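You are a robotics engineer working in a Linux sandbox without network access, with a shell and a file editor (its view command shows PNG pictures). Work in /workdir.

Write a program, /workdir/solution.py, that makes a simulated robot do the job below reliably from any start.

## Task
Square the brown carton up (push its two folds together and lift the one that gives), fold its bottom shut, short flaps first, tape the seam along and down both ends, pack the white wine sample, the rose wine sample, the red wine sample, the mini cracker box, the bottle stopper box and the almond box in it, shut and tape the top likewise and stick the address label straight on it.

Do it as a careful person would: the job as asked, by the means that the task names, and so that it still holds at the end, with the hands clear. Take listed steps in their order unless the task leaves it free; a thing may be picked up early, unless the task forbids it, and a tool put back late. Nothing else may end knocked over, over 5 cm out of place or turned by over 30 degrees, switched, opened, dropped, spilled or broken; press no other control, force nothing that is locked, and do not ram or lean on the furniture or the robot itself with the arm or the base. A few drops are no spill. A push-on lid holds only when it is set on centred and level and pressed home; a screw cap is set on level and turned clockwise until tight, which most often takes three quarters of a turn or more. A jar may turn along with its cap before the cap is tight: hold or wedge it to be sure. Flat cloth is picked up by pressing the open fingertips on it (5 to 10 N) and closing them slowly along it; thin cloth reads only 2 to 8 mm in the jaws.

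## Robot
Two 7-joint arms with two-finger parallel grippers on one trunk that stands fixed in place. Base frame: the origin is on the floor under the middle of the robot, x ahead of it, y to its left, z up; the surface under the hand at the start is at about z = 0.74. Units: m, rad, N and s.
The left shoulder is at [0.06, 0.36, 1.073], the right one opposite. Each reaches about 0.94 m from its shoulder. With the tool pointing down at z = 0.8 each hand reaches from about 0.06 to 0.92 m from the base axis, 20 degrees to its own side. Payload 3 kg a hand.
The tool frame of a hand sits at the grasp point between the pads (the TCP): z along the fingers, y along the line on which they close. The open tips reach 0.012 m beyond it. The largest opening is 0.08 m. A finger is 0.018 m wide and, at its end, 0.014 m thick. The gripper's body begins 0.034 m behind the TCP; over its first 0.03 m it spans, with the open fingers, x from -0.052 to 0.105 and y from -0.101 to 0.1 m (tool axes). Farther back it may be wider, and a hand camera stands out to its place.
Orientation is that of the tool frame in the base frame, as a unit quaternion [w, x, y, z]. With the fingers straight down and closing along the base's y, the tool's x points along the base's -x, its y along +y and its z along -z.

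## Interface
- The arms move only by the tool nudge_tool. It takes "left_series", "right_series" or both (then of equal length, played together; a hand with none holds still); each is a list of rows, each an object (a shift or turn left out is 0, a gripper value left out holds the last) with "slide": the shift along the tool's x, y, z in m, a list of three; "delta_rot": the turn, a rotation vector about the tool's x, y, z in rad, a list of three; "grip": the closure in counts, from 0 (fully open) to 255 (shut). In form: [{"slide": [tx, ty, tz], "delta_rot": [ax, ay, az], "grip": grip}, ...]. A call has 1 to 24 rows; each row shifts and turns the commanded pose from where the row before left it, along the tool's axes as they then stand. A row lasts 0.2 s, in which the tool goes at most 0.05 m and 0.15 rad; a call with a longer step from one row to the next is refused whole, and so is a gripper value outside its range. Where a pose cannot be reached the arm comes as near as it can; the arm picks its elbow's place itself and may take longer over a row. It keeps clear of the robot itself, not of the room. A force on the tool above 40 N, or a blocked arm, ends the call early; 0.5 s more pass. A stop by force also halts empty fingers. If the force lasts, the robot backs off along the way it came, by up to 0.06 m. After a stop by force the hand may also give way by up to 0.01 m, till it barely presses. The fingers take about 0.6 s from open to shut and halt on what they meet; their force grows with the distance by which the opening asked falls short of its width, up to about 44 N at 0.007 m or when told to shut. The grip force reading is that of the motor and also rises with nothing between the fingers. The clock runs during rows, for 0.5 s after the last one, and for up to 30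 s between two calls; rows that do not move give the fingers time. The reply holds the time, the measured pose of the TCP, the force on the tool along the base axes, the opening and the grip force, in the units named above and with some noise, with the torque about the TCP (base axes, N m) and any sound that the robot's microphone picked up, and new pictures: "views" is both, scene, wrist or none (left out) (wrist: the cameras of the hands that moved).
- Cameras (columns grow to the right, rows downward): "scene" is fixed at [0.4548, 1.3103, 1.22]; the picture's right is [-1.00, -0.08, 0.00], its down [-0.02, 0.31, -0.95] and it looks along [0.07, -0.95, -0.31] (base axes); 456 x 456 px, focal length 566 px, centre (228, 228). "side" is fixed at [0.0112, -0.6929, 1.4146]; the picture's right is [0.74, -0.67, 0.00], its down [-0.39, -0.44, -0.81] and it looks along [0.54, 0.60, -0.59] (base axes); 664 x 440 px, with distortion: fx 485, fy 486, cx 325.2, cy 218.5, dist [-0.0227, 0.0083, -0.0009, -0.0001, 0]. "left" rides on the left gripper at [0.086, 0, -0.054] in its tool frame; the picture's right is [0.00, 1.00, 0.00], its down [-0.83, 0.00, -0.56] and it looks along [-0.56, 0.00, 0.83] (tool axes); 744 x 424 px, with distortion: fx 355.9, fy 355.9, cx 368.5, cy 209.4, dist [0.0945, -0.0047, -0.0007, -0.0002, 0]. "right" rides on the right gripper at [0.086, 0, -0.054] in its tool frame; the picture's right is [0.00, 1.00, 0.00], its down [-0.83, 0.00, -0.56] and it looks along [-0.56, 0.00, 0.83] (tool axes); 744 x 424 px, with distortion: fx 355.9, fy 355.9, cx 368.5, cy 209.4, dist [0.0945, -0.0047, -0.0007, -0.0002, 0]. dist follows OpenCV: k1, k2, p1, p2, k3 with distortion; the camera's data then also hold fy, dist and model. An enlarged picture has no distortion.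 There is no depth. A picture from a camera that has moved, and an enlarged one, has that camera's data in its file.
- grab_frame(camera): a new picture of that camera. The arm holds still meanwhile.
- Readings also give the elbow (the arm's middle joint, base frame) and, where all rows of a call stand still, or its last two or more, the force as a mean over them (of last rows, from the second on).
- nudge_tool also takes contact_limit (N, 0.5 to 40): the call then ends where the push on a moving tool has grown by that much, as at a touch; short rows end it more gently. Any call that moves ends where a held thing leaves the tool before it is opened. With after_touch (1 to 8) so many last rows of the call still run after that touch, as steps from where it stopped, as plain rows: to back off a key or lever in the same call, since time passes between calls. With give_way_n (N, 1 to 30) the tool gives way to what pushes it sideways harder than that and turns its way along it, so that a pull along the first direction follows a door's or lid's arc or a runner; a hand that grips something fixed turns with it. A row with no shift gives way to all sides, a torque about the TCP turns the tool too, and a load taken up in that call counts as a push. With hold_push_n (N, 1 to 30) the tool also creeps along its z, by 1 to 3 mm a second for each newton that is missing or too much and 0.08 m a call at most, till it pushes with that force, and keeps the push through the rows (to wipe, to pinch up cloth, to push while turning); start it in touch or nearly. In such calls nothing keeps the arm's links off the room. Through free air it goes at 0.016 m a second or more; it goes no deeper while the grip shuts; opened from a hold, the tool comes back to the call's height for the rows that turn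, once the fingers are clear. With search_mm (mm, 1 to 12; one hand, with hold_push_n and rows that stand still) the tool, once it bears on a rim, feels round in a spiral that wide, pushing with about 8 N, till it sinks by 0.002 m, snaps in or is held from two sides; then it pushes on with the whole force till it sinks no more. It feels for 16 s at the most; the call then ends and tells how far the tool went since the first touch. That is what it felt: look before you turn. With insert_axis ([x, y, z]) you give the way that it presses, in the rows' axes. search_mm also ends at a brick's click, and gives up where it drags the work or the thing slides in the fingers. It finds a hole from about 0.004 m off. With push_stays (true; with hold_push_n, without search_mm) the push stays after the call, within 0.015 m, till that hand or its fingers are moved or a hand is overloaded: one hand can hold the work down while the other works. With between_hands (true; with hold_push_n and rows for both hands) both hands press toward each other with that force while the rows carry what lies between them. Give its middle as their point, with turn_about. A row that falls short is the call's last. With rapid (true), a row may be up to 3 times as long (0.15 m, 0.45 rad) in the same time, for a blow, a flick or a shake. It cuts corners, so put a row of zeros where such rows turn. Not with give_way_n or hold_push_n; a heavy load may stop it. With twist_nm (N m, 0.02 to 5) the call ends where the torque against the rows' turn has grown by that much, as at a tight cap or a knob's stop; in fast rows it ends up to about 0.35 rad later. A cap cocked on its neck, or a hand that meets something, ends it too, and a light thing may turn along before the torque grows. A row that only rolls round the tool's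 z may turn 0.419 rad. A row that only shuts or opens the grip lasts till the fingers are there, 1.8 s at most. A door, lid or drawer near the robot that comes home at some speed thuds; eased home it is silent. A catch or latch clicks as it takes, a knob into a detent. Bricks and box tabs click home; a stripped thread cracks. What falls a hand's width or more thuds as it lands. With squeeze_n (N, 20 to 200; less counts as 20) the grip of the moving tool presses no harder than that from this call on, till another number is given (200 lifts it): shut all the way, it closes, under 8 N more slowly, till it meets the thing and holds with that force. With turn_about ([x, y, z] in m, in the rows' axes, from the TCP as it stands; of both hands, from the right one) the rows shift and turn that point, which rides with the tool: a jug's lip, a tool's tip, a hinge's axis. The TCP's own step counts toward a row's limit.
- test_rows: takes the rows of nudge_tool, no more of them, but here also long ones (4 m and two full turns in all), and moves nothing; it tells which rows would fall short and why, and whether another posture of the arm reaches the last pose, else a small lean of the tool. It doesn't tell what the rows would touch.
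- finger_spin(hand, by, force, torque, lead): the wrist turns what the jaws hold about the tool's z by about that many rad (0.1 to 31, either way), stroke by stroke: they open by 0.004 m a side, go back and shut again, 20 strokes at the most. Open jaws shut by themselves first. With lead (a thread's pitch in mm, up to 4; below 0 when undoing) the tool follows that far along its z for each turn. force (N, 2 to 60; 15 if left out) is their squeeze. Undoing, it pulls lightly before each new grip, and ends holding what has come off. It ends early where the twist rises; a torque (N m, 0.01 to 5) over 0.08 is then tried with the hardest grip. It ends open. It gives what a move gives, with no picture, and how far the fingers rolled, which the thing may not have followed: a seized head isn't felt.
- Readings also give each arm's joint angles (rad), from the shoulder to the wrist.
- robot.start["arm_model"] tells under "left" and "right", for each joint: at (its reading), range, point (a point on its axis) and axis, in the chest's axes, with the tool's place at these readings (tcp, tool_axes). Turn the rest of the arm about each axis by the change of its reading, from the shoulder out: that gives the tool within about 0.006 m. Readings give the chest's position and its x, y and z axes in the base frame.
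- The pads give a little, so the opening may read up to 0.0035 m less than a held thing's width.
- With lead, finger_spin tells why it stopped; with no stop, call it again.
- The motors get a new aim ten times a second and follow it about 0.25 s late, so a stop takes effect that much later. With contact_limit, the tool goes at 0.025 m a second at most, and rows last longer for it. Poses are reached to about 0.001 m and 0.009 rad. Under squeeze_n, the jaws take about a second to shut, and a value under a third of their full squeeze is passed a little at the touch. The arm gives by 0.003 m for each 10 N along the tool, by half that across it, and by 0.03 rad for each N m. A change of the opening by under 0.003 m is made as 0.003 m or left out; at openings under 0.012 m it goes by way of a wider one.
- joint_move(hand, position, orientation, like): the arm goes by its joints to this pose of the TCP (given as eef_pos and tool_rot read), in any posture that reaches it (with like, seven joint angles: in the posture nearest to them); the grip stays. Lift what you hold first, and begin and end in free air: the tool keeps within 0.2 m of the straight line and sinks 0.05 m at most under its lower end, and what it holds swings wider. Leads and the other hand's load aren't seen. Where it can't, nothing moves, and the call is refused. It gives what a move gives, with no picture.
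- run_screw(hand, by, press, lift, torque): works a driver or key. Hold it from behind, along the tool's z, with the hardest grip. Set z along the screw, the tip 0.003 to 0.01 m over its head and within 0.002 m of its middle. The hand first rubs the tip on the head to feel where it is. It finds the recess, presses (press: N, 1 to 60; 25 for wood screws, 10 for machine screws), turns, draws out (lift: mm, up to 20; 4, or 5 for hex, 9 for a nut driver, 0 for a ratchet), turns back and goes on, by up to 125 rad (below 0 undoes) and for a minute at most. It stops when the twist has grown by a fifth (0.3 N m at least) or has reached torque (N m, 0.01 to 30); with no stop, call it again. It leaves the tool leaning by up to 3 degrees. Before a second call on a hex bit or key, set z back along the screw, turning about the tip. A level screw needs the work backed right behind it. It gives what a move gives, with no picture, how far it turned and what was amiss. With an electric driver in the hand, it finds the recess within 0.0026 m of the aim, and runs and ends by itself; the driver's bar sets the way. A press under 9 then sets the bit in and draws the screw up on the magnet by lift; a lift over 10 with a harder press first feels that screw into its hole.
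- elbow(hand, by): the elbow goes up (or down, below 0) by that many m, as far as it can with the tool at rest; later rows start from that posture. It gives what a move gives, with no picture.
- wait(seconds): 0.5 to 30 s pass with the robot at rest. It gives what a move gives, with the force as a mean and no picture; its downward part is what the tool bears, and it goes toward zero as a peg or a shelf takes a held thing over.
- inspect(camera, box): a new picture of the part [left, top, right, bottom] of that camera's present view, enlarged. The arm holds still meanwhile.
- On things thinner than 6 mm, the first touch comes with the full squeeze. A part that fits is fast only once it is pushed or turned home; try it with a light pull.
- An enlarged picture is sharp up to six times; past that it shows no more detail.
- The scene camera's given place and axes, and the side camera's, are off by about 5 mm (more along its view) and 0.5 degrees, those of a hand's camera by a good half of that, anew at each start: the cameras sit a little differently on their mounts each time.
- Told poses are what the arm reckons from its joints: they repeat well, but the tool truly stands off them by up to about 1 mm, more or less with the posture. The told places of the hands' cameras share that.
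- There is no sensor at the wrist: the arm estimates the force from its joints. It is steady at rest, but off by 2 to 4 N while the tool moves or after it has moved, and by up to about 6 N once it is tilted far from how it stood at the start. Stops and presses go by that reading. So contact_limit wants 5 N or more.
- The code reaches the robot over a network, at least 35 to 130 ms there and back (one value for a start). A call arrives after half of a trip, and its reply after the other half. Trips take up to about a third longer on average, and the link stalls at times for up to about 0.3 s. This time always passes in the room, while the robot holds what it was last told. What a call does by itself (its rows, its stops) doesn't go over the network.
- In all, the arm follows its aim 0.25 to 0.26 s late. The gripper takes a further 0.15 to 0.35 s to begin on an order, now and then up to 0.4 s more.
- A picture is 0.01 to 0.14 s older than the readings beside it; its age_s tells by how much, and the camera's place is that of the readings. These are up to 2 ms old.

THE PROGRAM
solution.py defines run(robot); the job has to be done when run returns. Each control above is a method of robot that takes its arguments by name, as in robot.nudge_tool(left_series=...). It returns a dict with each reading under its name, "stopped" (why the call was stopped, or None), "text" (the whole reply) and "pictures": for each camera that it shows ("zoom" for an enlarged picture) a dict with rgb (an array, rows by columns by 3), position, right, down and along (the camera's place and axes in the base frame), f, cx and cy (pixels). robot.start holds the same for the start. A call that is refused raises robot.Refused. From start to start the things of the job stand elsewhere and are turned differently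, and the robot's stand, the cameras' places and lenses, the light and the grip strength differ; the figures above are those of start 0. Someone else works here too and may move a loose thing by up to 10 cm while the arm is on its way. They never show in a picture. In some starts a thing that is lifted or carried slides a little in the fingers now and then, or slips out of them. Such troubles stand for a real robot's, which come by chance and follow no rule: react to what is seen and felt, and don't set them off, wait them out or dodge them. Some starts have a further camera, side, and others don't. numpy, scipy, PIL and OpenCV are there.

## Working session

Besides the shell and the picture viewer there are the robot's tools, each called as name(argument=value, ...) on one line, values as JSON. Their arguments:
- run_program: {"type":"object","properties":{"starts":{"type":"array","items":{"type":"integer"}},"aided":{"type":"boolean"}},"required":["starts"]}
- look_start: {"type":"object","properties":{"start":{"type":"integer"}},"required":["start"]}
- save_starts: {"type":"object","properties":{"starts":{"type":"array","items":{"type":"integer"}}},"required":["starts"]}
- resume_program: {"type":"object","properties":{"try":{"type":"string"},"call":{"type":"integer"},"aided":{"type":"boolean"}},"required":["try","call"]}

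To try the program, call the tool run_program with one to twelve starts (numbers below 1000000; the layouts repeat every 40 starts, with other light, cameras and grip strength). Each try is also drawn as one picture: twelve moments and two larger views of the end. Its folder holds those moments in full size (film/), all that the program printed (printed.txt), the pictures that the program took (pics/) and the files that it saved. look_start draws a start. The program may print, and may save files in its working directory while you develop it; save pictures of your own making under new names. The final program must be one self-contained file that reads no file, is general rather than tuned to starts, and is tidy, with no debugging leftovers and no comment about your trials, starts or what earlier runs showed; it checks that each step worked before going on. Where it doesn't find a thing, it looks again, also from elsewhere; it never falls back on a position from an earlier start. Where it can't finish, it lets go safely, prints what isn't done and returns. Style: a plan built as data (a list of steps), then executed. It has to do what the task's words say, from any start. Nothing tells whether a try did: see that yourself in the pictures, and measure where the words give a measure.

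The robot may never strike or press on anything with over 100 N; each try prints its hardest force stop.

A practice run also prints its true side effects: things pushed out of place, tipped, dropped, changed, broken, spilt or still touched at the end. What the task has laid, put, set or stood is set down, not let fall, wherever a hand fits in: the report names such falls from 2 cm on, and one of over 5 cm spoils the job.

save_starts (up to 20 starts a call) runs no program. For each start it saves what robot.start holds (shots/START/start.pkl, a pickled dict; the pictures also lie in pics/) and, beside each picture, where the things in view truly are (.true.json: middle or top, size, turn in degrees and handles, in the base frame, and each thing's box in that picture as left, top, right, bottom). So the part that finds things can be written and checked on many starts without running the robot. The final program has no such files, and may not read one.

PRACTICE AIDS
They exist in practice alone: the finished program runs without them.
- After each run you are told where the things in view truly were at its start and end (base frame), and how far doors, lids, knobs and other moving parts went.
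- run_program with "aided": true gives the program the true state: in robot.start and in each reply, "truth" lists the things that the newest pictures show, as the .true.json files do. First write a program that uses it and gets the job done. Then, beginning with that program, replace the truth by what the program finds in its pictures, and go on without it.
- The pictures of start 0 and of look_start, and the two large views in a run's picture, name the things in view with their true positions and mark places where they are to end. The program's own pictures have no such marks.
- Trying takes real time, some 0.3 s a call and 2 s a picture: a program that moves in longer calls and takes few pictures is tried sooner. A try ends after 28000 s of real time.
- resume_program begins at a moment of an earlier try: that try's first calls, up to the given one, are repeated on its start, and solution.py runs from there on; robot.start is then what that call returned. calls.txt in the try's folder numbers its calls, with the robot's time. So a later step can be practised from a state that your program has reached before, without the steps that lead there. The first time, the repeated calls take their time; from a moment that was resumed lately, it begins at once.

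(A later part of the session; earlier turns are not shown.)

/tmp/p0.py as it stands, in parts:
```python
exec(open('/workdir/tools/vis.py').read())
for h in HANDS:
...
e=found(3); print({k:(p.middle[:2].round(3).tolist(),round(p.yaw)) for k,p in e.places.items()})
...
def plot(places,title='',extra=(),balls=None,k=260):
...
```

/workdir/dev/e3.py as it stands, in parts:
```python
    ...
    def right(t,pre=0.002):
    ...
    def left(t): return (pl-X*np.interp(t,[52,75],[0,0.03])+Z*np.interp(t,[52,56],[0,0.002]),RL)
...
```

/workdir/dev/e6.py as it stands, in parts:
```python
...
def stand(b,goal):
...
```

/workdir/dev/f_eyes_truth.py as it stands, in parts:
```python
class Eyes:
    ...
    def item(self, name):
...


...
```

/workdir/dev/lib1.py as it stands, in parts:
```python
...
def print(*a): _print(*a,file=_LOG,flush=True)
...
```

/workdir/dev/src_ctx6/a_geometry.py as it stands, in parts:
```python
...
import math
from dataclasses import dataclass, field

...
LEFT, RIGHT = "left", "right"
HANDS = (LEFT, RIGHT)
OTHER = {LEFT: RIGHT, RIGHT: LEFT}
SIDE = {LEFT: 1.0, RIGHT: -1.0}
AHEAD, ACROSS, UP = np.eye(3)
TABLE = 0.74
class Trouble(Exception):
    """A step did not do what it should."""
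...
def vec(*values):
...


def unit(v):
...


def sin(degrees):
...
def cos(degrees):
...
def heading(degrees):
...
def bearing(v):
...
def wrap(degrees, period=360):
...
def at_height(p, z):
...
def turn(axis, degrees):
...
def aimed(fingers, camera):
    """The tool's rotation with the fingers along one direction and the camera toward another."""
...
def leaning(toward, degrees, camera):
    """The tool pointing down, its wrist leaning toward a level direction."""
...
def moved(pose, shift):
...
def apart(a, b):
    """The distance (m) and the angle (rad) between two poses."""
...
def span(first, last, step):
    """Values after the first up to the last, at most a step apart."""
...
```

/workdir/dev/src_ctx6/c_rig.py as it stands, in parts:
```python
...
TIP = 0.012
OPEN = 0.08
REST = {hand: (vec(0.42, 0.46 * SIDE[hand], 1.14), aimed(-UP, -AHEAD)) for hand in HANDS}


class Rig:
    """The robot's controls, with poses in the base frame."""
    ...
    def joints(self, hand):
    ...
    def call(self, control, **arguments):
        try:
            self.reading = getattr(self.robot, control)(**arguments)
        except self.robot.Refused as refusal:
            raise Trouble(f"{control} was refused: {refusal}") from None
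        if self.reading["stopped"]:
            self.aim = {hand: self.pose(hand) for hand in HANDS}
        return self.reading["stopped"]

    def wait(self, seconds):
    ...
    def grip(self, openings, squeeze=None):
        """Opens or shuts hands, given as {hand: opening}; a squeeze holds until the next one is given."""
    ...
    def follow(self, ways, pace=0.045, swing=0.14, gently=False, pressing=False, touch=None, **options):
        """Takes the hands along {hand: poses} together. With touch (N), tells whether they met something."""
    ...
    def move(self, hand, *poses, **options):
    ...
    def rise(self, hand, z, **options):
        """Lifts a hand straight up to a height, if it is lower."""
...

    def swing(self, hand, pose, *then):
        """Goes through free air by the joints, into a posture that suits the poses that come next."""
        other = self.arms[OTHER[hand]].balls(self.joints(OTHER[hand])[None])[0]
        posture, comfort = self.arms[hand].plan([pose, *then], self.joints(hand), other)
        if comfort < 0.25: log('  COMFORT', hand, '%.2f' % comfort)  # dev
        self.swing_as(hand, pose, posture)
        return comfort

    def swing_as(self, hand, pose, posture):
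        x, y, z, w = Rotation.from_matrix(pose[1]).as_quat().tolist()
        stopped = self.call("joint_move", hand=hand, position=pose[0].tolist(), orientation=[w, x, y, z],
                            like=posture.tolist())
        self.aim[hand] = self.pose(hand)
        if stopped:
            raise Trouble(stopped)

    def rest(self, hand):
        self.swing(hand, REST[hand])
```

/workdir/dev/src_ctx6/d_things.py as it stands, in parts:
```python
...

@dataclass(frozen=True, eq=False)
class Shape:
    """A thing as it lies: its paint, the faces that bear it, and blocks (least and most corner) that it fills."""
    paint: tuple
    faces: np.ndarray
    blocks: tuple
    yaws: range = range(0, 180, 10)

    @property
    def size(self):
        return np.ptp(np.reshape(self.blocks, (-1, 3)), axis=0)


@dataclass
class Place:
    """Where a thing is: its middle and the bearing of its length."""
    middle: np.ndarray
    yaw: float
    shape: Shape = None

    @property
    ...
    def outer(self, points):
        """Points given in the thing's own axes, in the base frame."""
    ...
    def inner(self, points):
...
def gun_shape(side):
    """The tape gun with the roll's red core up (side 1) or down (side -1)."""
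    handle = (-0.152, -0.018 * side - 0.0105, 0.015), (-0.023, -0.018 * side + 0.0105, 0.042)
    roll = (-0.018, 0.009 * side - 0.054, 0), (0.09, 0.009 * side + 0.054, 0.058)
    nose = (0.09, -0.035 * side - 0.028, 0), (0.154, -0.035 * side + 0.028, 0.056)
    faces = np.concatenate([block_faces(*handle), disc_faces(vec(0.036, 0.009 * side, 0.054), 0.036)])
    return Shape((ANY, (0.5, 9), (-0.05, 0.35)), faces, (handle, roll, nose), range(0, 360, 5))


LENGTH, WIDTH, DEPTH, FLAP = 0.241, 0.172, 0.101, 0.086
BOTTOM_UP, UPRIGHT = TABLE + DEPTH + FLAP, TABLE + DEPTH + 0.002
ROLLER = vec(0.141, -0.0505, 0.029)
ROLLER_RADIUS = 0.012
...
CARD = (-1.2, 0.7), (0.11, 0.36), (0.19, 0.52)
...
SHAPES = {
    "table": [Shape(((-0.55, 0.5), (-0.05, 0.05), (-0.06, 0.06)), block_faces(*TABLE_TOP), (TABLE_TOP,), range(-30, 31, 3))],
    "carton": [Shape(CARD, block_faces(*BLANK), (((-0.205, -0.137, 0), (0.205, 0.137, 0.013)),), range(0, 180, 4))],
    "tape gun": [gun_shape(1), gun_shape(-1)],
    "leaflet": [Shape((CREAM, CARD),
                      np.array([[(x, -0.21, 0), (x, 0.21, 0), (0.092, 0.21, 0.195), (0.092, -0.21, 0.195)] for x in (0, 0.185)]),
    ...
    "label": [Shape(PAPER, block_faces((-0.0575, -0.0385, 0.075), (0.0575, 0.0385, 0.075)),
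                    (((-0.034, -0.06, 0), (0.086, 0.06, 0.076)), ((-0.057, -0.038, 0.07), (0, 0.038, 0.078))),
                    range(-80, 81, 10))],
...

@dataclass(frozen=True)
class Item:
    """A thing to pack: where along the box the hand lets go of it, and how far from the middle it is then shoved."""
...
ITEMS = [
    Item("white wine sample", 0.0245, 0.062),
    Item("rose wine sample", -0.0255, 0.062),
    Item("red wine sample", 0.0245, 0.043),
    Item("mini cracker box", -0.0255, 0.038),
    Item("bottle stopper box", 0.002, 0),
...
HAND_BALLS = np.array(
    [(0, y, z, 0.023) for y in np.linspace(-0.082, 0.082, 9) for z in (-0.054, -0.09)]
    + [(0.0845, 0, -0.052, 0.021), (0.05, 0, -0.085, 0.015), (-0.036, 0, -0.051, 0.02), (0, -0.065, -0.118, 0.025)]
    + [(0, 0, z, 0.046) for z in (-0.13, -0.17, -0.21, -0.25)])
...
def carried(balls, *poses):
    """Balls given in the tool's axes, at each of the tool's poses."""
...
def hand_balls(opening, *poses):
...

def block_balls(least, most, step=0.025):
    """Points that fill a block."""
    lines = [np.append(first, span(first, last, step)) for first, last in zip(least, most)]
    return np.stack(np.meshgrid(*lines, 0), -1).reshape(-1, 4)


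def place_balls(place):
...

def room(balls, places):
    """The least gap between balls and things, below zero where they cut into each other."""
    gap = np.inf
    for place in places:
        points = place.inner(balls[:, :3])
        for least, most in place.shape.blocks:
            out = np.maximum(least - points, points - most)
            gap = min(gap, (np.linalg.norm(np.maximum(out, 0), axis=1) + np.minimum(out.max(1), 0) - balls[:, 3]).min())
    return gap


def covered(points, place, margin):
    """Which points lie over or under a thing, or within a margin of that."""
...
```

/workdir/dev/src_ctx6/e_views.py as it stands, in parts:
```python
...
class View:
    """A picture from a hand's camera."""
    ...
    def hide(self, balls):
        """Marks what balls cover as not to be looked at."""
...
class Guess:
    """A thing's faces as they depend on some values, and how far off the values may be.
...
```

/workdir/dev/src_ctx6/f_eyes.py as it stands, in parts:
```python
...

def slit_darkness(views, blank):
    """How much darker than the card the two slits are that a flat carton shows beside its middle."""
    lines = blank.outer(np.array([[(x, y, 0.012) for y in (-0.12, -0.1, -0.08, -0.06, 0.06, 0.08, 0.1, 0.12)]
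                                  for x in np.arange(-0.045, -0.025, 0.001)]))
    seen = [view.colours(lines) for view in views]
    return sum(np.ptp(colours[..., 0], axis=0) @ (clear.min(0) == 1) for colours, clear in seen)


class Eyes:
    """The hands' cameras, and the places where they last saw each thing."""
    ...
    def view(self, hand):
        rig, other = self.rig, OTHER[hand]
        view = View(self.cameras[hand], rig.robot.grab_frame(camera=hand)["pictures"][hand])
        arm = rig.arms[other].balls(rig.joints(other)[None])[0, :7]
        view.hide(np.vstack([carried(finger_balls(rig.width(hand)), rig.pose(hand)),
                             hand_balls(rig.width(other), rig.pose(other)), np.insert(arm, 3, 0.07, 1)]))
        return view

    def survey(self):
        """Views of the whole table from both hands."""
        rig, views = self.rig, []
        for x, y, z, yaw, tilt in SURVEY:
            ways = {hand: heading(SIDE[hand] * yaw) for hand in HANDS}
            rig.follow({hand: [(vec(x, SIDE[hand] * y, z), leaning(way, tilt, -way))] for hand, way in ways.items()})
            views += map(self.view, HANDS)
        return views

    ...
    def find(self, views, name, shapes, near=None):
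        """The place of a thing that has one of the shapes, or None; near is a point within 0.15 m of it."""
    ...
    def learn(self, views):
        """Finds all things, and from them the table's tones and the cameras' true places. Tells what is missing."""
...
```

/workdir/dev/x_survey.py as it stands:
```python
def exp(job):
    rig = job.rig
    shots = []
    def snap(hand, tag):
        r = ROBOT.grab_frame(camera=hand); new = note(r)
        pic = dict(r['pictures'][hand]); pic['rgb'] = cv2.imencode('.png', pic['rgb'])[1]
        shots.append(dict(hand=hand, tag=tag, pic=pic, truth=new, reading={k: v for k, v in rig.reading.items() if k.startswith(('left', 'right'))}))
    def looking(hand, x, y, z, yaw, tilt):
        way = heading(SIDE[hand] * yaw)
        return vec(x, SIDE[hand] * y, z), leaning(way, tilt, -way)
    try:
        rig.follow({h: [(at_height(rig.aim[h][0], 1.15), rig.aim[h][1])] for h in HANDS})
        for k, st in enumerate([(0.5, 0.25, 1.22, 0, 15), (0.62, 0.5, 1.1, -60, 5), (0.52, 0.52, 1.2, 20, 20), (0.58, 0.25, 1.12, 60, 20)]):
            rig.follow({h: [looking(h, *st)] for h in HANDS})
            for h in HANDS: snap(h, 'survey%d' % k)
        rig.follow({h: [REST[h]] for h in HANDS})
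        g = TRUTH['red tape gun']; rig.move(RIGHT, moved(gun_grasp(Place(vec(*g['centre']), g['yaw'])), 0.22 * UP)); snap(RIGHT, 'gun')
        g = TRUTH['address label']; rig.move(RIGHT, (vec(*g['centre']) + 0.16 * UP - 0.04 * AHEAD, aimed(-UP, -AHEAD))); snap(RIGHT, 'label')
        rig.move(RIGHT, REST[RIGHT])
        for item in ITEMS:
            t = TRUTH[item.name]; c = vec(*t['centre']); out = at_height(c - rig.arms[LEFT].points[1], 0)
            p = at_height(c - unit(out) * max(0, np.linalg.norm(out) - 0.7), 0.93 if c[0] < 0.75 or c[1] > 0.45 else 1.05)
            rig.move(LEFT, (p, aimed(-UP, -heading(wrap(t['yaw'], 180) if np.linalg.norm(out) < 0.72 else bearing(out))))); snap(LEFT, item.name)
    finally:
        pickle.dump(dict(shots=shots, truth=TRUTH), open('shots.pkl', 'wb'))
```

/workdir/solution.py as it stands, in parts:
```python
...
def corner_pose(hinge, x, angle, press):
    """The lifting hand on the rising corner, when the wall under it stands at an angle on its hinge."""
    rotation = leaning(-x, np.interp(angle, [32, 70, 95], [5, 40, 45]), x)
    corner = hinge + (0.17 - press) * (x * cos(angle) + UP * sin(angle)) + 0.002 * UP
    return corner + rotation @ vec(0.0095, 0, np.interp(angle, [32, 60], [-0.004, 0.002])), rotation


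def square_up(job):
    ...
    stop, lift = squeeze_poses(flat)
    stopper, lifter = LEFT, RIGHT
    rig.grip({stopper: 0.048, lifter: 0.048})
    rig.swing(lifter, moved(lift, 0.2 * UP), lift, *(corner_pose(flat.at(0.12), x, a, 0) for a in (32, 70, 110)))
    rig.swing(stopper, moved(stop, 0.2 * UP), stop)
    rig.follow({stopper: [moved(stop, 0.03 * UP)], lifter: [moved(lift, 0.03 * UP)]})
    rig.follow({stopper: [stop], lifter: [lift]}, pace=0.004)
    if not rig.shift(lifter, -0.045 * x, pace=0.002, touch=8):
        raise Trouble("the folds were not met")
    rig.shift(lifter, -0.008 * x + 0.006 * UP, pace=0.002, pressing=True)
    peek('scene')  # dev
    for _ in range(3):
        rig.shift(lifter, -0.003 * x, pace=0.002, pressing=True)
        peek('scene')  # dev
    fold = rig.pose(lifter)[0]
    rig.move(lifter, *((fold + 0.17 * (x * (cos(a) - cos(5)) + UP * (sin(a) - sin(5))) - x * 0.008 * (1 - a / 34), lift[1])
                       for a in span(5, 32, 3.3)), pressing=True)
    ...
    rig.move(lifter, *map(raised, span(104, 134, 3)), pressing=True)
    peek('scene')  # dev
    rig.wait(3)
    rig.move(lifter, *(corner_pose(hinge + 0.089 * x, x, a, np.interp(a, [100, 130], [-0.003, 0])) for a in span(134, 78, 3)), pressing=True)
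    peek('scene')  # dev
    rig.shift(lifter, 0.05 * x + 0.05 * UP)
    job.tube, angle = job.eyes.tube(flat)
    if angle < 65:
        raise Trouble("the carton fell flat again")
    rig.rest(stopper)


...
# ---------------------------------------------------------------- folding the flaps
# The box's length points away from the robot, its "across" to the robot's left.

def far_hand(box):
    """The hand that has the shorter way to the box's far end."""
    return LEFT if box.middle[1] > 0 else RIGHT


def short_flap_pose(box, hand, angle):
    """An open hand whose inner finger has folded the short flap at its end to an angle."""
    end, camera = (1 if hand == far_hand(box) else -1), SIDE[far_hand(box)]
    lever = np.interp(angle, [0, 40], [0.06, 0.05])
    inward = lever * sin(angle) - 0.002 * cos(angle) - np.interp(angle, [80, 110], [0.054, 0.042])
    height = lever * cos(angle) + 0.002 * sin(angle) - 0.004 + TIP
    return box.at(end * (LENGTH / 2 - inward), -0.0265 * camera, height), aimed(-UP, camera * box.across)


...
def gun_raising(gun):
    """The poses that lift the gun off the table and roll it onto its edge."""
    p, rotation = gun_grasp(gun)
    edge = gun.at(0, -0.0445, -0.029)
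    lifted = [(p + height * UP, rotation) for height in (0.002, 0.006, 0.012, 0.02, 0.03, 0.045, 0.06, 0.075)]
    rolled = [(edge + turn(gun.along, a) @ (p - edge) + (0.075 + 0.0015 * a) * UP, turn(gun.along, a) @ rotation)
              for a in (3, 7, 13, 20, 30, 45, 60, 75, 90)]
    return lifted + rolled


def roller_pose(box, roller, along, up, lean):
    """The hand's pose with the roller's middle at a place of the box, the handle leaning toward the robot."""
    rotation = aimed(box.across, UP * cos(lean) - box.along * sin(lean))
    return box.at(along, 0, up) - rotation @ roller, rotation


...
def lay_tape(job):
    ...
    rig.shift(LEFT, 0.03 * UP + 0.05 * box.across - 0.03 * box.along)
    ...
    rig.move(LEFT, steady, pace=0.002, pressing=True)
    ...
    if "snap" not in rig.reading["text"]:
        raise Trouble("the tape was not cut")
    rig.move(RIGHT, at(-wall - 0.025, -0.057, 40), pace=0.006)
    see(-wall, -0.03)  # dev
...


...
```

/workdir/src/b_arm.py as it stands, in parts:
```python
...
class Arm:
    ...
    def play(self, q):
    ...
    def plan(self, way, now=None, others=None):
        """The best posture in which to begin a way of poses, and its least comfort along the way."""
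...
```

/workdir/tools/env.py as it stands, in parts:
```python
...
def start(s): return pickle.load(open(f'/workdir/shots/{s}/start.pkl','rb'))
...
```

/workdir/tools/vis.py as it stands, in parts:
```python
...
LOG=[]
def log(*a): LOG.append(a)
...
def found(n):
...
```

```bash
cd /workdir && python3 - <<'E'
p='/workdir/src/c_rig.py'; s=open(p).read()
a=s.index('    def swing(')
s=s[:a]+'''    def swing(self, hand, pose, *then):
        """Goes through free air by the joints, into a posture that suits the poses that come next."""
        if not self.swung(hand, [pose, *then]):
            self.swung(hand, [REST[hand]])
            if not self.swung(hand, [pose, *then]):
                self.move(hand, pose)

    def swung(self, hand, way):
        other = self.arms[OTHER[hand]].balls(self.joints(OTHER[hand])[None])[0]
        posture, comfort = self.arms[hand].plan(way, self.joints(hand), other)
        if comfort < 0.15: log('  COMFORT', hand, '%.2f' % comfort)  # dev
        x, y, z, w = Rotation.from_matrix(way[0][1]).as_quat().tolist()
        try:
            stopped = self.call("joint_move", hand=hand, position=way[0][0].tolist(), orientation=[w, x, y, z],
                                like=posture.tolist())
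        except self.robot.Refused:
            log('  REFUSED', hand, way[0][0], sys.exc_info()[1])  # dev
            return False
        self.aim[hand] = self.pose(hand)
        if stopped:
            raise Trouble(stopped)
        return True

    def rest(self, *hands):
        for hand in hands:
            if sum(apart(self.aim[hand], REST[hand])) > 0.03:
                self.swing(hand, REST[hand])

    def comfort(self, hand, way):
        return self.arms[hand].plan(way)[1]
'''
s=s.replace('''        try:
            self.reading = getattr(self.robot, control)(**arguments)
        except self.robot.Refused as refusal:
            raise Trouble(f"{control} was refused: {refusal}") from None
''','''        self.reading = getattr(self.robot, control)(**arguments)
''').replace("OPEN = 0.08\n","OPEN = 0.08\nFREE = 1.06\n")
open(p,'w').write(s)

p='/workdir/src/d_things.py'; s=open(p).read()
s=s.replace("for z in (-0.054, -0.09)]","for z in (-0.057, -0.09)]").replace("(0.086, 0.06, 0.076))","(0.086, 0.06, 0.075))").replace("(0, 0.038, 0.078))","(0, 0.038, 0.075))").replace("(0.0845, 0, -0.052, 0.021)","(0.0845, 0, -0.054, 0.02)").replace("(-0.036, 0, -0.051, 0.02)","(-0.036, 0, -0.052, 0.018)")
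s=s.replace('''@dataclass(frozen=True)
class Item:''','''def box_at(middle, yaw, hinges):
    """The standing box. Its middle is at the height of the upper flaps' hinges; its block leaves it a little play."""
    return Place(at_height(middle, hinges), yaw, Shape(CARD, None, (((-0.133, -0.098, -0.19), (0.133, 0.098, 0.095)),)))


@dataclass(frozen=True)
class Item:''')
s=s.replace('''def room(balls, places):''','''@dataclass
class Stage:
    """What a part of the job takes: ways of the hands, each as (hand, opening, poses), and balls for what they move."""
    ways: list
    loads: list = ()

    def balls(self):
        return np.vstack([*self.loads, *(hand_balls(opening, *poses) for _, opening, poses in self.ways)])

    def comfort(self, rig, needed=0.0):
        """The least comfort of the arms, or the first that is less than needed."""
        least = np.inf
        for hand, _, poses in self.ways:
            least = min(least, rig.comfort(hand, poses))
            if least < needed:
                break
        return least


def room(balls, places):''')
open(p,'w').write(s)

p='/workdir/src/f_eyes.py'; s=open(p).read()
s=s.replace('''def slit_darkness''','''def tube_faces(values):
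    """The lying carton, from the middle and bearing of its upper wall and the angle at which its short walls stand."""
    x, y, yaw, angle = values
    back, top = -0.17 * cos(angle), 0.17 * sin(angle) + 0.004
    ring = np.array([(-0.122, 0, top), (0.122, 0, top), (back + 0.122, 0, 0), (back - 0.122, 0, 0)])
    rims = [corners + 0.136 * side * ACROSS for corners, side in ((ring, 1), (ring, -1), (np.roll(ring, 1, 0), -1), (np.roll(ring, 1, 0), 1))]
    return Place(vec(x, y, TABLE), yaw).outer(np.stack(rims, 1))


def box_faces(hinges, values):
    """The standing box, from its middle, bearing and skew and the folds of its far, left, near and right flaps."""
    x, y, yaw, skew, *folds = values
    along, across = heading(yaw) * (LENGTH / 2 + 0.002), heading(yaw + 90 + skew) * (WIDTH / 2 + 0.002)
    foot = vec(x, y, TABLE) + [along - across, along + across, across - along, -along - across]
    faces = [foot]
    for a, b, fold, lower in zip(foot, np.roll(foot, -1, 0), folds, (0.004, 0, 0.004, 0)):
        hinge = (hinges - TABLE - lower) * UP
        tip = hinge + FLAP * (UP * cos(fold) + heading(bearing(b - a) + 90) * sin(fold))
        faces += [[a, b, b + hinge, a + hinge], [a + hinge, b + hinge, b + tip, a + tip]]
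    return np.array(faces)


def watch_pose(hand, box):
    """A hand beside and above the box, its camera looking at it."""
    outward = SIDE[hand] * box.across
    return at_height(box.middle + 0.27 * outward, 1.12), leaning(outward, 15, outward)


def slit_darkness''')
s=s.replace('''        view.hide(np.vstack([carried''','''        keep(self, hand, reply)  # dev
        view.hide(np.vstack([carried''').replace('''view = View(self.cameras[hand], rig.robot.grab_frame(camera=hand)["pictures"][hand])''','''reply = rig.robot.grab_frame(camera=hand)
        view = View(self.cameras[hand], reply["pictures"][hand])''')
s=s.replace('''        rig, views = self.rig, []
''','''        rig, views = self.rig, []
        for hand in HANDS:
            rig.rise(hand, 1.12)
        rig.rest(*HANDS)
        rig.grip({LEFT: OPEN, RIGHT: OPEN})
''')
s+='''
    def locate(self, name, *hands):
        """Finds a thing anew: from where some hands are and near its last place, or else anywhere on the table."""
        place = hands and self.find(list(map(self.view, hands)), name, SHAPES[name], self.places[name].middle)
        place = place or self.find(self.survey(), name, SHAPES[name])
        if not place:
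            raise Trouble(f"the {name} is not to be seen")
        self.places[name] = place
        compare(name, place)  # dev
        return place

    def watch(self, box, *hands):
        for hand in hands:
            if sum(apart(self.rig.aim[hand], watch_pose(hand, box))) > 0.15:
                self.rig.swing(hand, watch_pose(hand, box))
        return list(map(self.view, hands))

    def carton(self, views, faces, starts, spread):
        """The best fit of the opened carton from some sets of values, looking farther afield while it is poor."""
        shifts = sorted(block_balls((-0.1, -0.1, 0), (0.1, 0.1, 0), 0.035)[::2, :2], key=np.linalg.norm)
        best = Guess(CARD, faces, None, None)
        for shift in shifts:
            for values in starts:
                guess = Guess(CARD, faces, np.append(values[:2] + shift, values[2:]), spread)
                fit(views, [guess], (0.02, 0.012, 0.006, 0.004))
                best = max(best, guess, key=lambda one: one.match * (one.seen > 30))
            if best.match > 0.75:
                break
        log('    carton', best.values, best.seen, '%.2f' % best.match, shift)  # dev
        if best.match < 0.5:
            raise Trouble("the carton is not as it should be")
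        return best.values

    def tube(self, blank):
        """The lying carton's upper wall, and the angle of its short walls."""
        starts = [vec(*blank.at(0.005 + 0.17 * cos(angle))[:2], blank.yaw, angle) for angle in (80, 55)]
        x, y, yaw, angle = self.carton(self.watch(Place(blank.middle, 0), *HANDS), tube_faces, starts, vec(0.05, 0.05, 15, 20))
        compare('tube', Place(vec(x, y, angle), yaw))  # dev
        return Place(vec(x, y, TABLE + 0.002 + 0.17 * sin(angle)), yaw), angle

    def box(self, hands, *folds):
        """Finds the standing box anew, from guesses at its flaps' folds (far, left, near, right). Tells the folds."""
        box = self.places["carton"]
        hinges = box.middle[2]
        values = self.carton(self.watch(box, *hands), lambda values: box_faces(hinges, values),
                             [vec(*box.middle[:2], box.yaw, 0, *fold) for fold in folds],
                             vec(0.05, 0.05, 15, 0.2 if hinges == UPRIGHT else 3, 5, 5, 5, 5))
        self.places["carton"] = box_at(values, values[2], hinges)
        compare('box', self.places["carton"])  # dev
        return values[4:]
'''
open(p,'w').write(s)
E
cat > src/g_square.py <<'E'


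# ---------------------------------------------------------------- squaring the carton up
# The flat carton's length points at the fold that gives; its bottom flaps are then on the right.

def drag_way(blank, goal, cost):
    """Places through which the flat carton goes to a goal, turning where the cost of the room it takes is least."""
    yaws = np.append(blank.yaw, span(blank.yaw, blank.yaw + wrap(goal.yaw - blank.yaw), 8))

    def way(via):
        first, last = ([a + (b - a) * share for share in span(0, 1, 0.03 / (0.001 + np.linalg.norm(b - a)))]
                       for a, b in ((blank.middle, via), (via, goal.middle)))
        stops = [(p, yaws[0]) for p in first] + [(via, yaw) for yaw in yaws[1:]] + [(p, yaws[-1]) for p in last]
        return [Place(*stop, blank.shape) for stop in stops]

    def trouble(via):
        detour = np.linalg.norm(via - blank.middle) + np.linalg.norm(via - goal.middle)
        return cost(np.vstack(list(map(place_balls, way(via))))) + 0.1 * detour

    vias = (blank.middle + goal.middle) / 2 + grid(np.linspace(-0.09, 0.09, 7), np.linspace(-0.06, 0.06, 5), 0)
    return way(min(vias, key=trouble))


def drag_carton(job):
    """Slides and turns the flat carton, under a fingertip of each hand, to where the hands have room at its folds."""
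    rig, eyes = job.rig, job.eyes
    for _ in range(5):
        eyes.watch(Place(eyes.places["carton"].middle, 0))
        blank = job.look_at_blank()
        if np.linalg.norm(blank.middle - job.flat.middle) < 0.008 and abs(wrap(blank.yaw - job.flat.yaw)) < 3:
            return
        way = [blank] + [place for place in drag_way(blank, job.flat, job.crowding) if abs(place.yaw - blank.yaw) < 57]
        first = 90 - (way[-1].yaw - blank.yaw) / 2

        def poses(places, height):
            return {hand: [(place.at(up=height) + 0.115 * SIDE[hand] * heading(first + place.yaw - blank.yaw),
                            leaning(SIDE[hand] * ACROSS, 5, SIDE[hand] * ACROSS)) for place in places] for hand in HANDS}

        rig.grip({LEFT: 0, RIGHT: 0})
        rig.follow(poses(way[:1], 0.2))
        rig.follow(poses(way[:1], 0.036))
        rig.follow(poses(way[:1], 0.018), pace=0.002, pressing=True)
        rig.follow(poses(way[1:], 0.018), pace=0.008, pressing=True)
        rig.follow(poses(way[-1:], 0.3))
    raise Trouble("the carton does not slide")


def squeeze_poses(blank):
    """The poses of the left hand that stops one fold and of the right hand that lifts the other."""
    x = blank.along
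    return (blank.at(-0.22, 0, 0.013), leaning(-x, 8, -x)), (blank.at(0.223, 0, 0.014), leaning(-x, 5, x))


def corner_pose(hinge, x, angle, press):
    """The lifting hand on the rising corner, when the wall under it stands at an angle on its hinge."""
    rotation = leaning(-x, np.interp(angle, [32, 70, 95], [5, 40, 45]), x)
    corner = hinge + (0.17 - press) * (x * cos(angle) + UP * sin(angle)) + 0.002 * UP
    return corner + rotation @ vec(0.0095, 0, np.interp(angle, [32, 60], [-0.004, 0.002])), rotation


def raising_pose(hinge, x, angle):
    """The same on the way up, on which the carton's foot slides away from the stop."""
    slid = np.interp(angle, [55, 70, 90, 104, 134], [0, 0.017, 0.032, 0.045, 0.091])
    return corner_pose(hinge + slid * x, x, angle, np.interp(angle, [105, 125], [0.004, 0.002]))


def tipping_way(tube):
    """The right hand's way to the upper bottom flap of the lying carton (three poses), and on till it hangs."""
    x, y = tube.along, tube.across
    p, rotation = tube.at(0, -0.115), aimed(y, x)
    tipped = [(p + UP * np.interp(a, [0, 20, 50, 90], [0.06, 0.14, 0.2, 0.16]) + y * 0.1 * a / 90, turn(-x, a) @ rotation)
              for a in (0, 10, 20, 35, 50, 70, 90)]
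    return [(p - 0.06 * y + 0.12 * UP, turn(-x, 40) @ rotation), (p - 0.05 * y, rotation), (p, rotation)] + tipped


def squaring_stage(blank):
    stop, lift = squeeze_poses(blank)
    raising = [raising_pose(blank.at(0.035), blank.along, angle) for angle in (32, 70, 104, 134)]
    return Stage([(RIGHT, 0.048, [moved(lift, 0.1 * UP), lift, *raising]),
                  (RIGHT, 0.048, tipping_way(Place(blank.at(0.03, 0, 0.17), blank.yaw))), (LEFT, 0.048, [stop])],
                 [place_balls(blank)])


def square_up(job):
    rig = job.rig
    drag_carton(job)
    blank = job.eyes.places["carton"]
    x = blank.along
    stop, lift = squeeze_poses(blank)
    rig.grip({LEFT: 0.048, RIGHT: 0.048})
    rig.swing(RIGHT, moved(lift, 0.28 * UP), *squaring_stage(blank).ways[0][2])
    rig.swing(LEFT, moved(stop, 0.28 * UP), stop)
    rig.follow({LEFT: [moved(stop, 0.03 * UP)], RIGHT: [moved(lift, 0.03 * UP)]})
    rig.follow({LEFT: [stop], RIGHT: [lift]}, pace=0.004)
    if not rig.shift(RIGHT, -0.045 * x, pace=0.002, touch=8):
        raise Trouble("the folds were not met")
    rig.shift(RIGHT, -0.008 * x + 0.006 * UP, pace=0.002, pressing=True)
    for _ in range(3):
        rig.shift(RIGHT, -0.003 * x, pace=0.002, pressing=True)
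    fold = rig.pose(RIGHT)[0]
    rig.move(RIGHT, *((fold + 0.17 * (x * (cos(a) - cos(5)) + UP * (sin(a) - sin(5))) - x * 0.008 * (1 - a / 34), lift[1])
                      for a in span(5, 32, 3.3)), pressing=True)
    hinge = at_height(rig.pose(LEFT)[0], TABLE + 0.003) + 0.25 * x

    def yielding(angle):
        share = np.interp(angle, [60, 104], [0, 1])
        return stop[0] + 0.025 * share * UP, leaning(-x, 8 + 12 * share, -x)

    angles = span(32, 104, 3)
    rig.follow({RIGHT: [raising_pose(hinge, x, a) for a in angles], LEFT: list(map(yielding, angles))}, pressing=True)
    rig.shift(LEFT, -0.01 * x + 0.02 * UP, -0.1 * x + 0.15 * UP, 0.1 * UP)
    rig.move(RIGHT, *(raising_pose(hinge, x, a) for a in span(104, 134, 3)), pressing=True)
    rig.wait(3)
    rig.move(RIGHT, *(corner_pose(hinge + 0.089 * x, x, a, np.interp(a, [100, 130], [-0.003, 0])) for a in span(134, 78, 3)),
             pressing=True)
    rig.shift(RIGHT, 0.05 * x + 0.05 * UP, 0.08 * UP)
    job.tube, angle = job.eyes.tube(blank)
    if angle < 65:
        raise Trouble("the carton fell flat again")


def stand_up(job):
    rig, spot = job.rig, job.spot
    over, before, grasp, *tipping = tipping_way(job.tube)
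    down = spot.at(-0.01, -WIDTH / 2, 0.065), aimed(-UP, -spot.along)
    rig.rest(LEFT)
    rig.swing(RIGHT, over, before, grasp, *tipping, down)
    rig.move(RIGHT, before)
    rig.move(RIGHT, grasp, pace=0.02)
    rig.grip({RIGHT: 0}, squeeze=200)
    rig.move(RIGHT, *tipping, moved(down, 0.075 * UP), moved(down, 0.015 * UP), gently=True, pace=0.03, swing=0.1)
    rig.move(RIGHT, moved(down, -0.008 * UP), pace=0.002, touch=6)
    rig.grip({RIGHT: 0.03})
    rig.shift(RIGHT, 0.1 * UP)
    job.eyes.places["carton"] = spot
E
cat > src/h_flaps.py <<'E'


# ---------------------------------------------------------------- folding the flaps
# The box's length points away from the robot, its "across" to the robot's left.

STANDING, CREASED, SHUT = (0, 0, 0, 0), (75, 50, 75, 50), (90, 90, 90, 90)


def far_hand(box):
    """The hand that has the shorter way to the box's far end."""
    return LEFT if box.at(0.2)[1] > -0.01 else RIGHT


def short_flap_pose(box, hand, angle):
    """An open hand whose inner finger has folded the short flap at its end to an angle."""
    end, camera = (1 if hand == far_hand(box) else -1), SIDE[far_hand(box)]
    lever = np.interp(angle, [0, 40], [0.06, 0.05])
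    inward = lever * sin(angle) - 0.002 * cos(angle) - np.interp(angle, [80, 110], [0.054, 0.042])
    height = lever * cos(angle) + 0.002 * sin(angle) - 0.004 + TIP
    return box.at(end * (LENGTH / 2 - inward), -0.0265 * camera, height), aimed(-UP, camera * box.across)


def edge_pose(box, hand, angle, press, lean=15):
    """An open hand with both fingertips on the edge of the long flap at its side, folded to an angle."""
    outward = SIDE[hand] * box.across
    rotation = leaning(outward, lean, outward)
    edge = box.at(0, SIDE[hand] * (WIDTH / 2 - FLAP * sin(angle)), FLAP * cos(angle) + 0.00175 * sin(angle) - press)
    return edge - TIP * rotation[:, 2], rotation


def folding_stage(box):
    return Stage([(hand, OPEN, [short_flap_pose(box, hand, angle) for angle in (-15, 40, 122)]) for hand in HANDS],
                 [place_balls(box)])


def fold_short_flaps(rig, box):
    """Folds both short flaps well past level and holds them there, so that they stay nearly shut."""
    far = far_hand(box)

    def sweep(first, last):
        rig.follow({hand: [short_flap_pose(box, hand, a) for a in span(first, last, 8)] for hand in HANDS},
                   pressing=True)

    for hand in (far, OTHER[far]):
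        ready = short_flap_pose(box, hand, -15)
        above = moved(ready, 0.05 * UP)
        aside = moved(above, 0.08 * UP + 0.15 * SIDE[hand] * box.across - 0.05 * box.along * (hand == far))
        rig.swing(hand, aside, above, ready, short_flap_pose(box, hand, 122))
        rig.move(hand, above, ready)
    sweep(-15, 122)
    rig.wait(5)
    sweep(122, 50)
    rig.follow({hand: [(at_height(rig.aim[hand][0], box.middle[2] + 0.115), rig.aim[hand][1])] for hand in HANDS})


def crease_long_flap(rig, box, hand, midway=None):
    def pressed(angle):
        return edge_pose(box, hand, angle, 0.0045, np.interp(angle, [0, 35, 60], [15, 30, 15]) if midway else 15)

    rig.move(hand, edge_pose(box, hand, 0, -0.05), edge_pose(box, hand, 0, -0.012))
    rig.move(hand, pressed(0), pace=0.002, pressing=True)
    rig.move(hand, *map(pressed, span(0, 35, 4)), pressing=True)
    if midway:
        midway()
    rig.move(hand, *map(pressed, span(35, 88, 5)), pressing=True)
    rig.wait(4)
    rig.move(hand, *(edge_pose(box, hand, a, np.interp(a, [30, 88], [-0.005, 0.002])) for a in span(88, 30, 7)))
    rig.move(hand, moved(rig.aim[hand], 0.06 * UP + 0.1 * SIDE[hand] * box.across), watch_pose(hand, box))


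def fold_flaps(job):
    """Short flaps first; one hand holds them down till the first long flap is over them."""
    rig, eyes = job.rig, job.eyes
    rig.grip({LEFT: OPEN, RIGHT: OPEN})
    eyes.box(HANDS, STANDING)
    holder = far_hand(job.box)
    folder = OTHER[holder]
    fold_short_flaps(rig, job.box)
    rig.shift(folder, 0.3 * SIDE[folder] * job.box.across + 0.08 * UP)
    rig.swing(folder, watch_pose(folder, job.box), *(edge_pose(job.box, folder, angle, 0) for angle in (0, 88)))
    eyes.box([folder], (72, 0, 72, 0))
    box = job.box
    hold = box.at(0, 0.05 * SIDE[holder], TIP - 0.004), aimed(-UP, SIDE[holder] * box.across)

    def let_go():
        rig.shift(holder, 0.03 * UP, pace=0.01)
        rig.shift(holder, 0.085 * UP)
        rig.move(holder, watch_pose(holder, box))

    rig.move(holder, moved(hold, 0.11 * UP), moved(hold, 0.04 * UP))
    rig.move(holder, hold, pace=0.005, pressing=True)
    crease_long_flap(rig, box, folder, let_go)
    eyes.box(HANDS, (75, 50 * (folder == LEFT), 75, 50 * (folder == RIGHT)))
    crease_long_flap(rig, job.box, holder)
    if min(eyes.box(HANDS, CREASED)[1::2]) < 30:
        raise Trouble("a long flap stands up again")
E
cat > src/i_tape.py <<'E'


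# ---------------------------------------------------------------- taping
# The right hand holds the gun upright from the side and draws it from the far end toward the robot.

GUN = "tape gun"
CORNER = LENGTH / 2 + 0.002
WALL = CORNER + ROLLER_RADIUS
GRIP = vec(-0.036, -0.018, 0.043)
IN_HAND = np.diag([-1.0, 1.0, -1.0])
GUN_BALLS = np.array([(*IN_HAND @ (vec(x, y, 0.029) - GRIP), radius) for x, y, radius in
                      ((0.036, 0.009, 0.058), (0.125, -0.036, 0.036), (-0.14, -0.018, 0.02))])


def gun_grasp(gun):
    return gun.at(*GRIP), aimed(-UP, -gun.along)


def gun_raising(gun):
    """The poses that lift the gun off the table and roll it onto its edge."""
    p, rotation = gun_grasp(gun)
    edge = gun.at(0, -0.0445)
    lifted = [(p + height * UP, rotation) for height in (0.002, 0.006, 0.012, 0.02, 0.03, 0.045, 0.06, 0.075)]
    rolled = [(edge + turn(gun.along, a) @ (p - edge) + (0.075 + 0.0015 * a) * UP, turn(gun.along, a) @ rotation)
              for a in (3, 7, 13, 20, 30, 45, 60, 75, 90)]
    return lifted + rolled


def gun_stage(gun):
    way = gun_raising(gun)
    return Stage([(RIGHT, 0.05, [gun_grasp(gun), way[7], way[-4], way[-1]])], [carried(GUN_BALLS, *way[7:])])


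def roller_pose(box, roller, along, up, lean):
    """The hand's pose with the roller's middle at a place of the box, the handle leaning toward the robot."""
    rotation = aimed(box.across, UP * cos(lean) - box.along * sin(lean))
    return box.at(along, 0, up) - rotation @ roller, rotation


def taping_stage(box):
    way = [roller_pose(box, IN_HAND @ (ROLLER - GRIP), *stop) for stop in
           ((WALL + 0.025, 0.04, 0), (WALL + 0.025, -0.055, 0), (WALL, 0.002, -10), (0.03, 0.01, 8), (-CORNER, 0.01, 48),
            (-WALL, -0.057, 55), (-WALL - 0.025, -0.057, 37))]
    return Stage([(RIGHT, 0.022, way)], [carried(GUN_BALLS, *way)])


def take_gun(job):
    rig, eyes = job.rig, job.eyes
    rig.grip({RIGHT: 0.05})
    rig.swing(RIGHT, moved(gun_grasp(eyes.places[GUN]), 0.3 * UP - 0.06 * eyes.places[GUN].along), *gun_stage(eyes.places[GUN]).ways[0][2])
    gun = eyes.locate(GUN, RIGHT)
    grasp = gun_grasp(gun)
    rig.move(RIGHT, moved(grasp, 0.25 * UP), moved(grasp, 0.06 * UP))
    rig.move(RIGHT, grasp, pace=0.01)
    rig.grip({RIGHT: 0}, squeeze=200)
    eyes.view(RIGHT)  # dev
    rig.move(RIGHT, *gun_raising(gun), gently=True)


def lay_gun(job, gun):
    rig = job.rig
    way = gun_raising(gun)[::-1]
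    rig.move(RIGHT, (at_height(way[0][0], rig.aim[RIGHT][0][2]), way[0][1]), *way[:-2], gently=True)
    rig.move(RIGHT, moved(gun_grasp(gun), -0.004 * UP), pace=0.002, touch=6)
    rig.grip({RIGHT: 0.05})
    job.eyes.places[GUN] = gun
    rig.shift(RIGHT, 0.04 * UP, 0.26 * UP)


def tape_seam(job):
    rig, eyes = job.rig, job.eyes
    take_gun(job)
    box = job.box
    roller = IN_HAND @ (ROLLER - GRIP)

    def at(along, up, lean):
        return roller_pose(box, roller, along, up, lean)

    shut = box.at(-0.02, 0, TIP + 0.002 - 0.006), aimed(-UP, -box.along)
    rig.move(RIGHT, moved(at(WALL + 0.025, 0.04, 0), -0.2 * box.across), gently=True)
    eyes.view(LEFT); eyes.view(RIGHT)  # dev
    rig.move(RIGHT, at(WALL + 0.025, 0.04, 0), at(WALL + 0.025, -0.055, 0), gently=True)
    eyes.view(LEFT); eyes.view(RIGHT)  # dev
    rig.swing(LEFT, moved(shut, 0.13 * UP + 0.12 * box.across), moved(shut, 0.1 * UP), shut)
    rig.move(LEFT, moved(shut, 0.1 * UP), moved(shut, 0.05 * UP))
    rig.move(LEFT, shut, pace=0.005, pressing=True)
    rig.move(RIGHT, at(WALL - 0.003, -0.055, 0), pace=0.004, pressing=True)
    rig.move(RIGHT, at(WALL - 0.003, 0.002, -10),
             *(at(CORNER + (0.009 + 0.001 * sin(a)) * cos(a), 0.002 + 0.0105 * sin(a), -10) for a in span(0, 90, 15)),
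             at(0.095, 0.0115, 0), pace=0.004, pressing=True)
    rotation = leaning(box.across, 40, box.across)
    steady = box.at(-0.02, 0.055, 0.008 - 0.005) - TIP * rotation[:, 2], rotation
    rig.shift(LEFT, 0.04 * UP, pace=0.01)
    rig.shift(LEFT, 0.03 * UP + 0.05 * box.across - 0.03 * box.along)
    rig.move(LEFT, moved(steady, 0.04 * UP + 0.02 * box.across - 0.03 * box.along), moved(steady, 0.015 * UP))
    rig.move(LEFT, steady, pace=0.002, pressing=True)
    rig.move(RIGHT, *(at(s, 0.0115, np.interp(s, [-CORNER, 0.03, 0.095], [48, 8, 0])) for s in span(0.095, -CORNER, 0.01)),
             pace=0.02, pressing=True)
    rig.move(RIGHT, *(at(-CORNER - 0.009 * sin(a), 0.002 + 0.0105 * cos(a), 48 + a / 13) for a in span(0, 90, 15)),
             at(-WALL + 0.003, -0.057, 55), pace=0.004, pressing=True)
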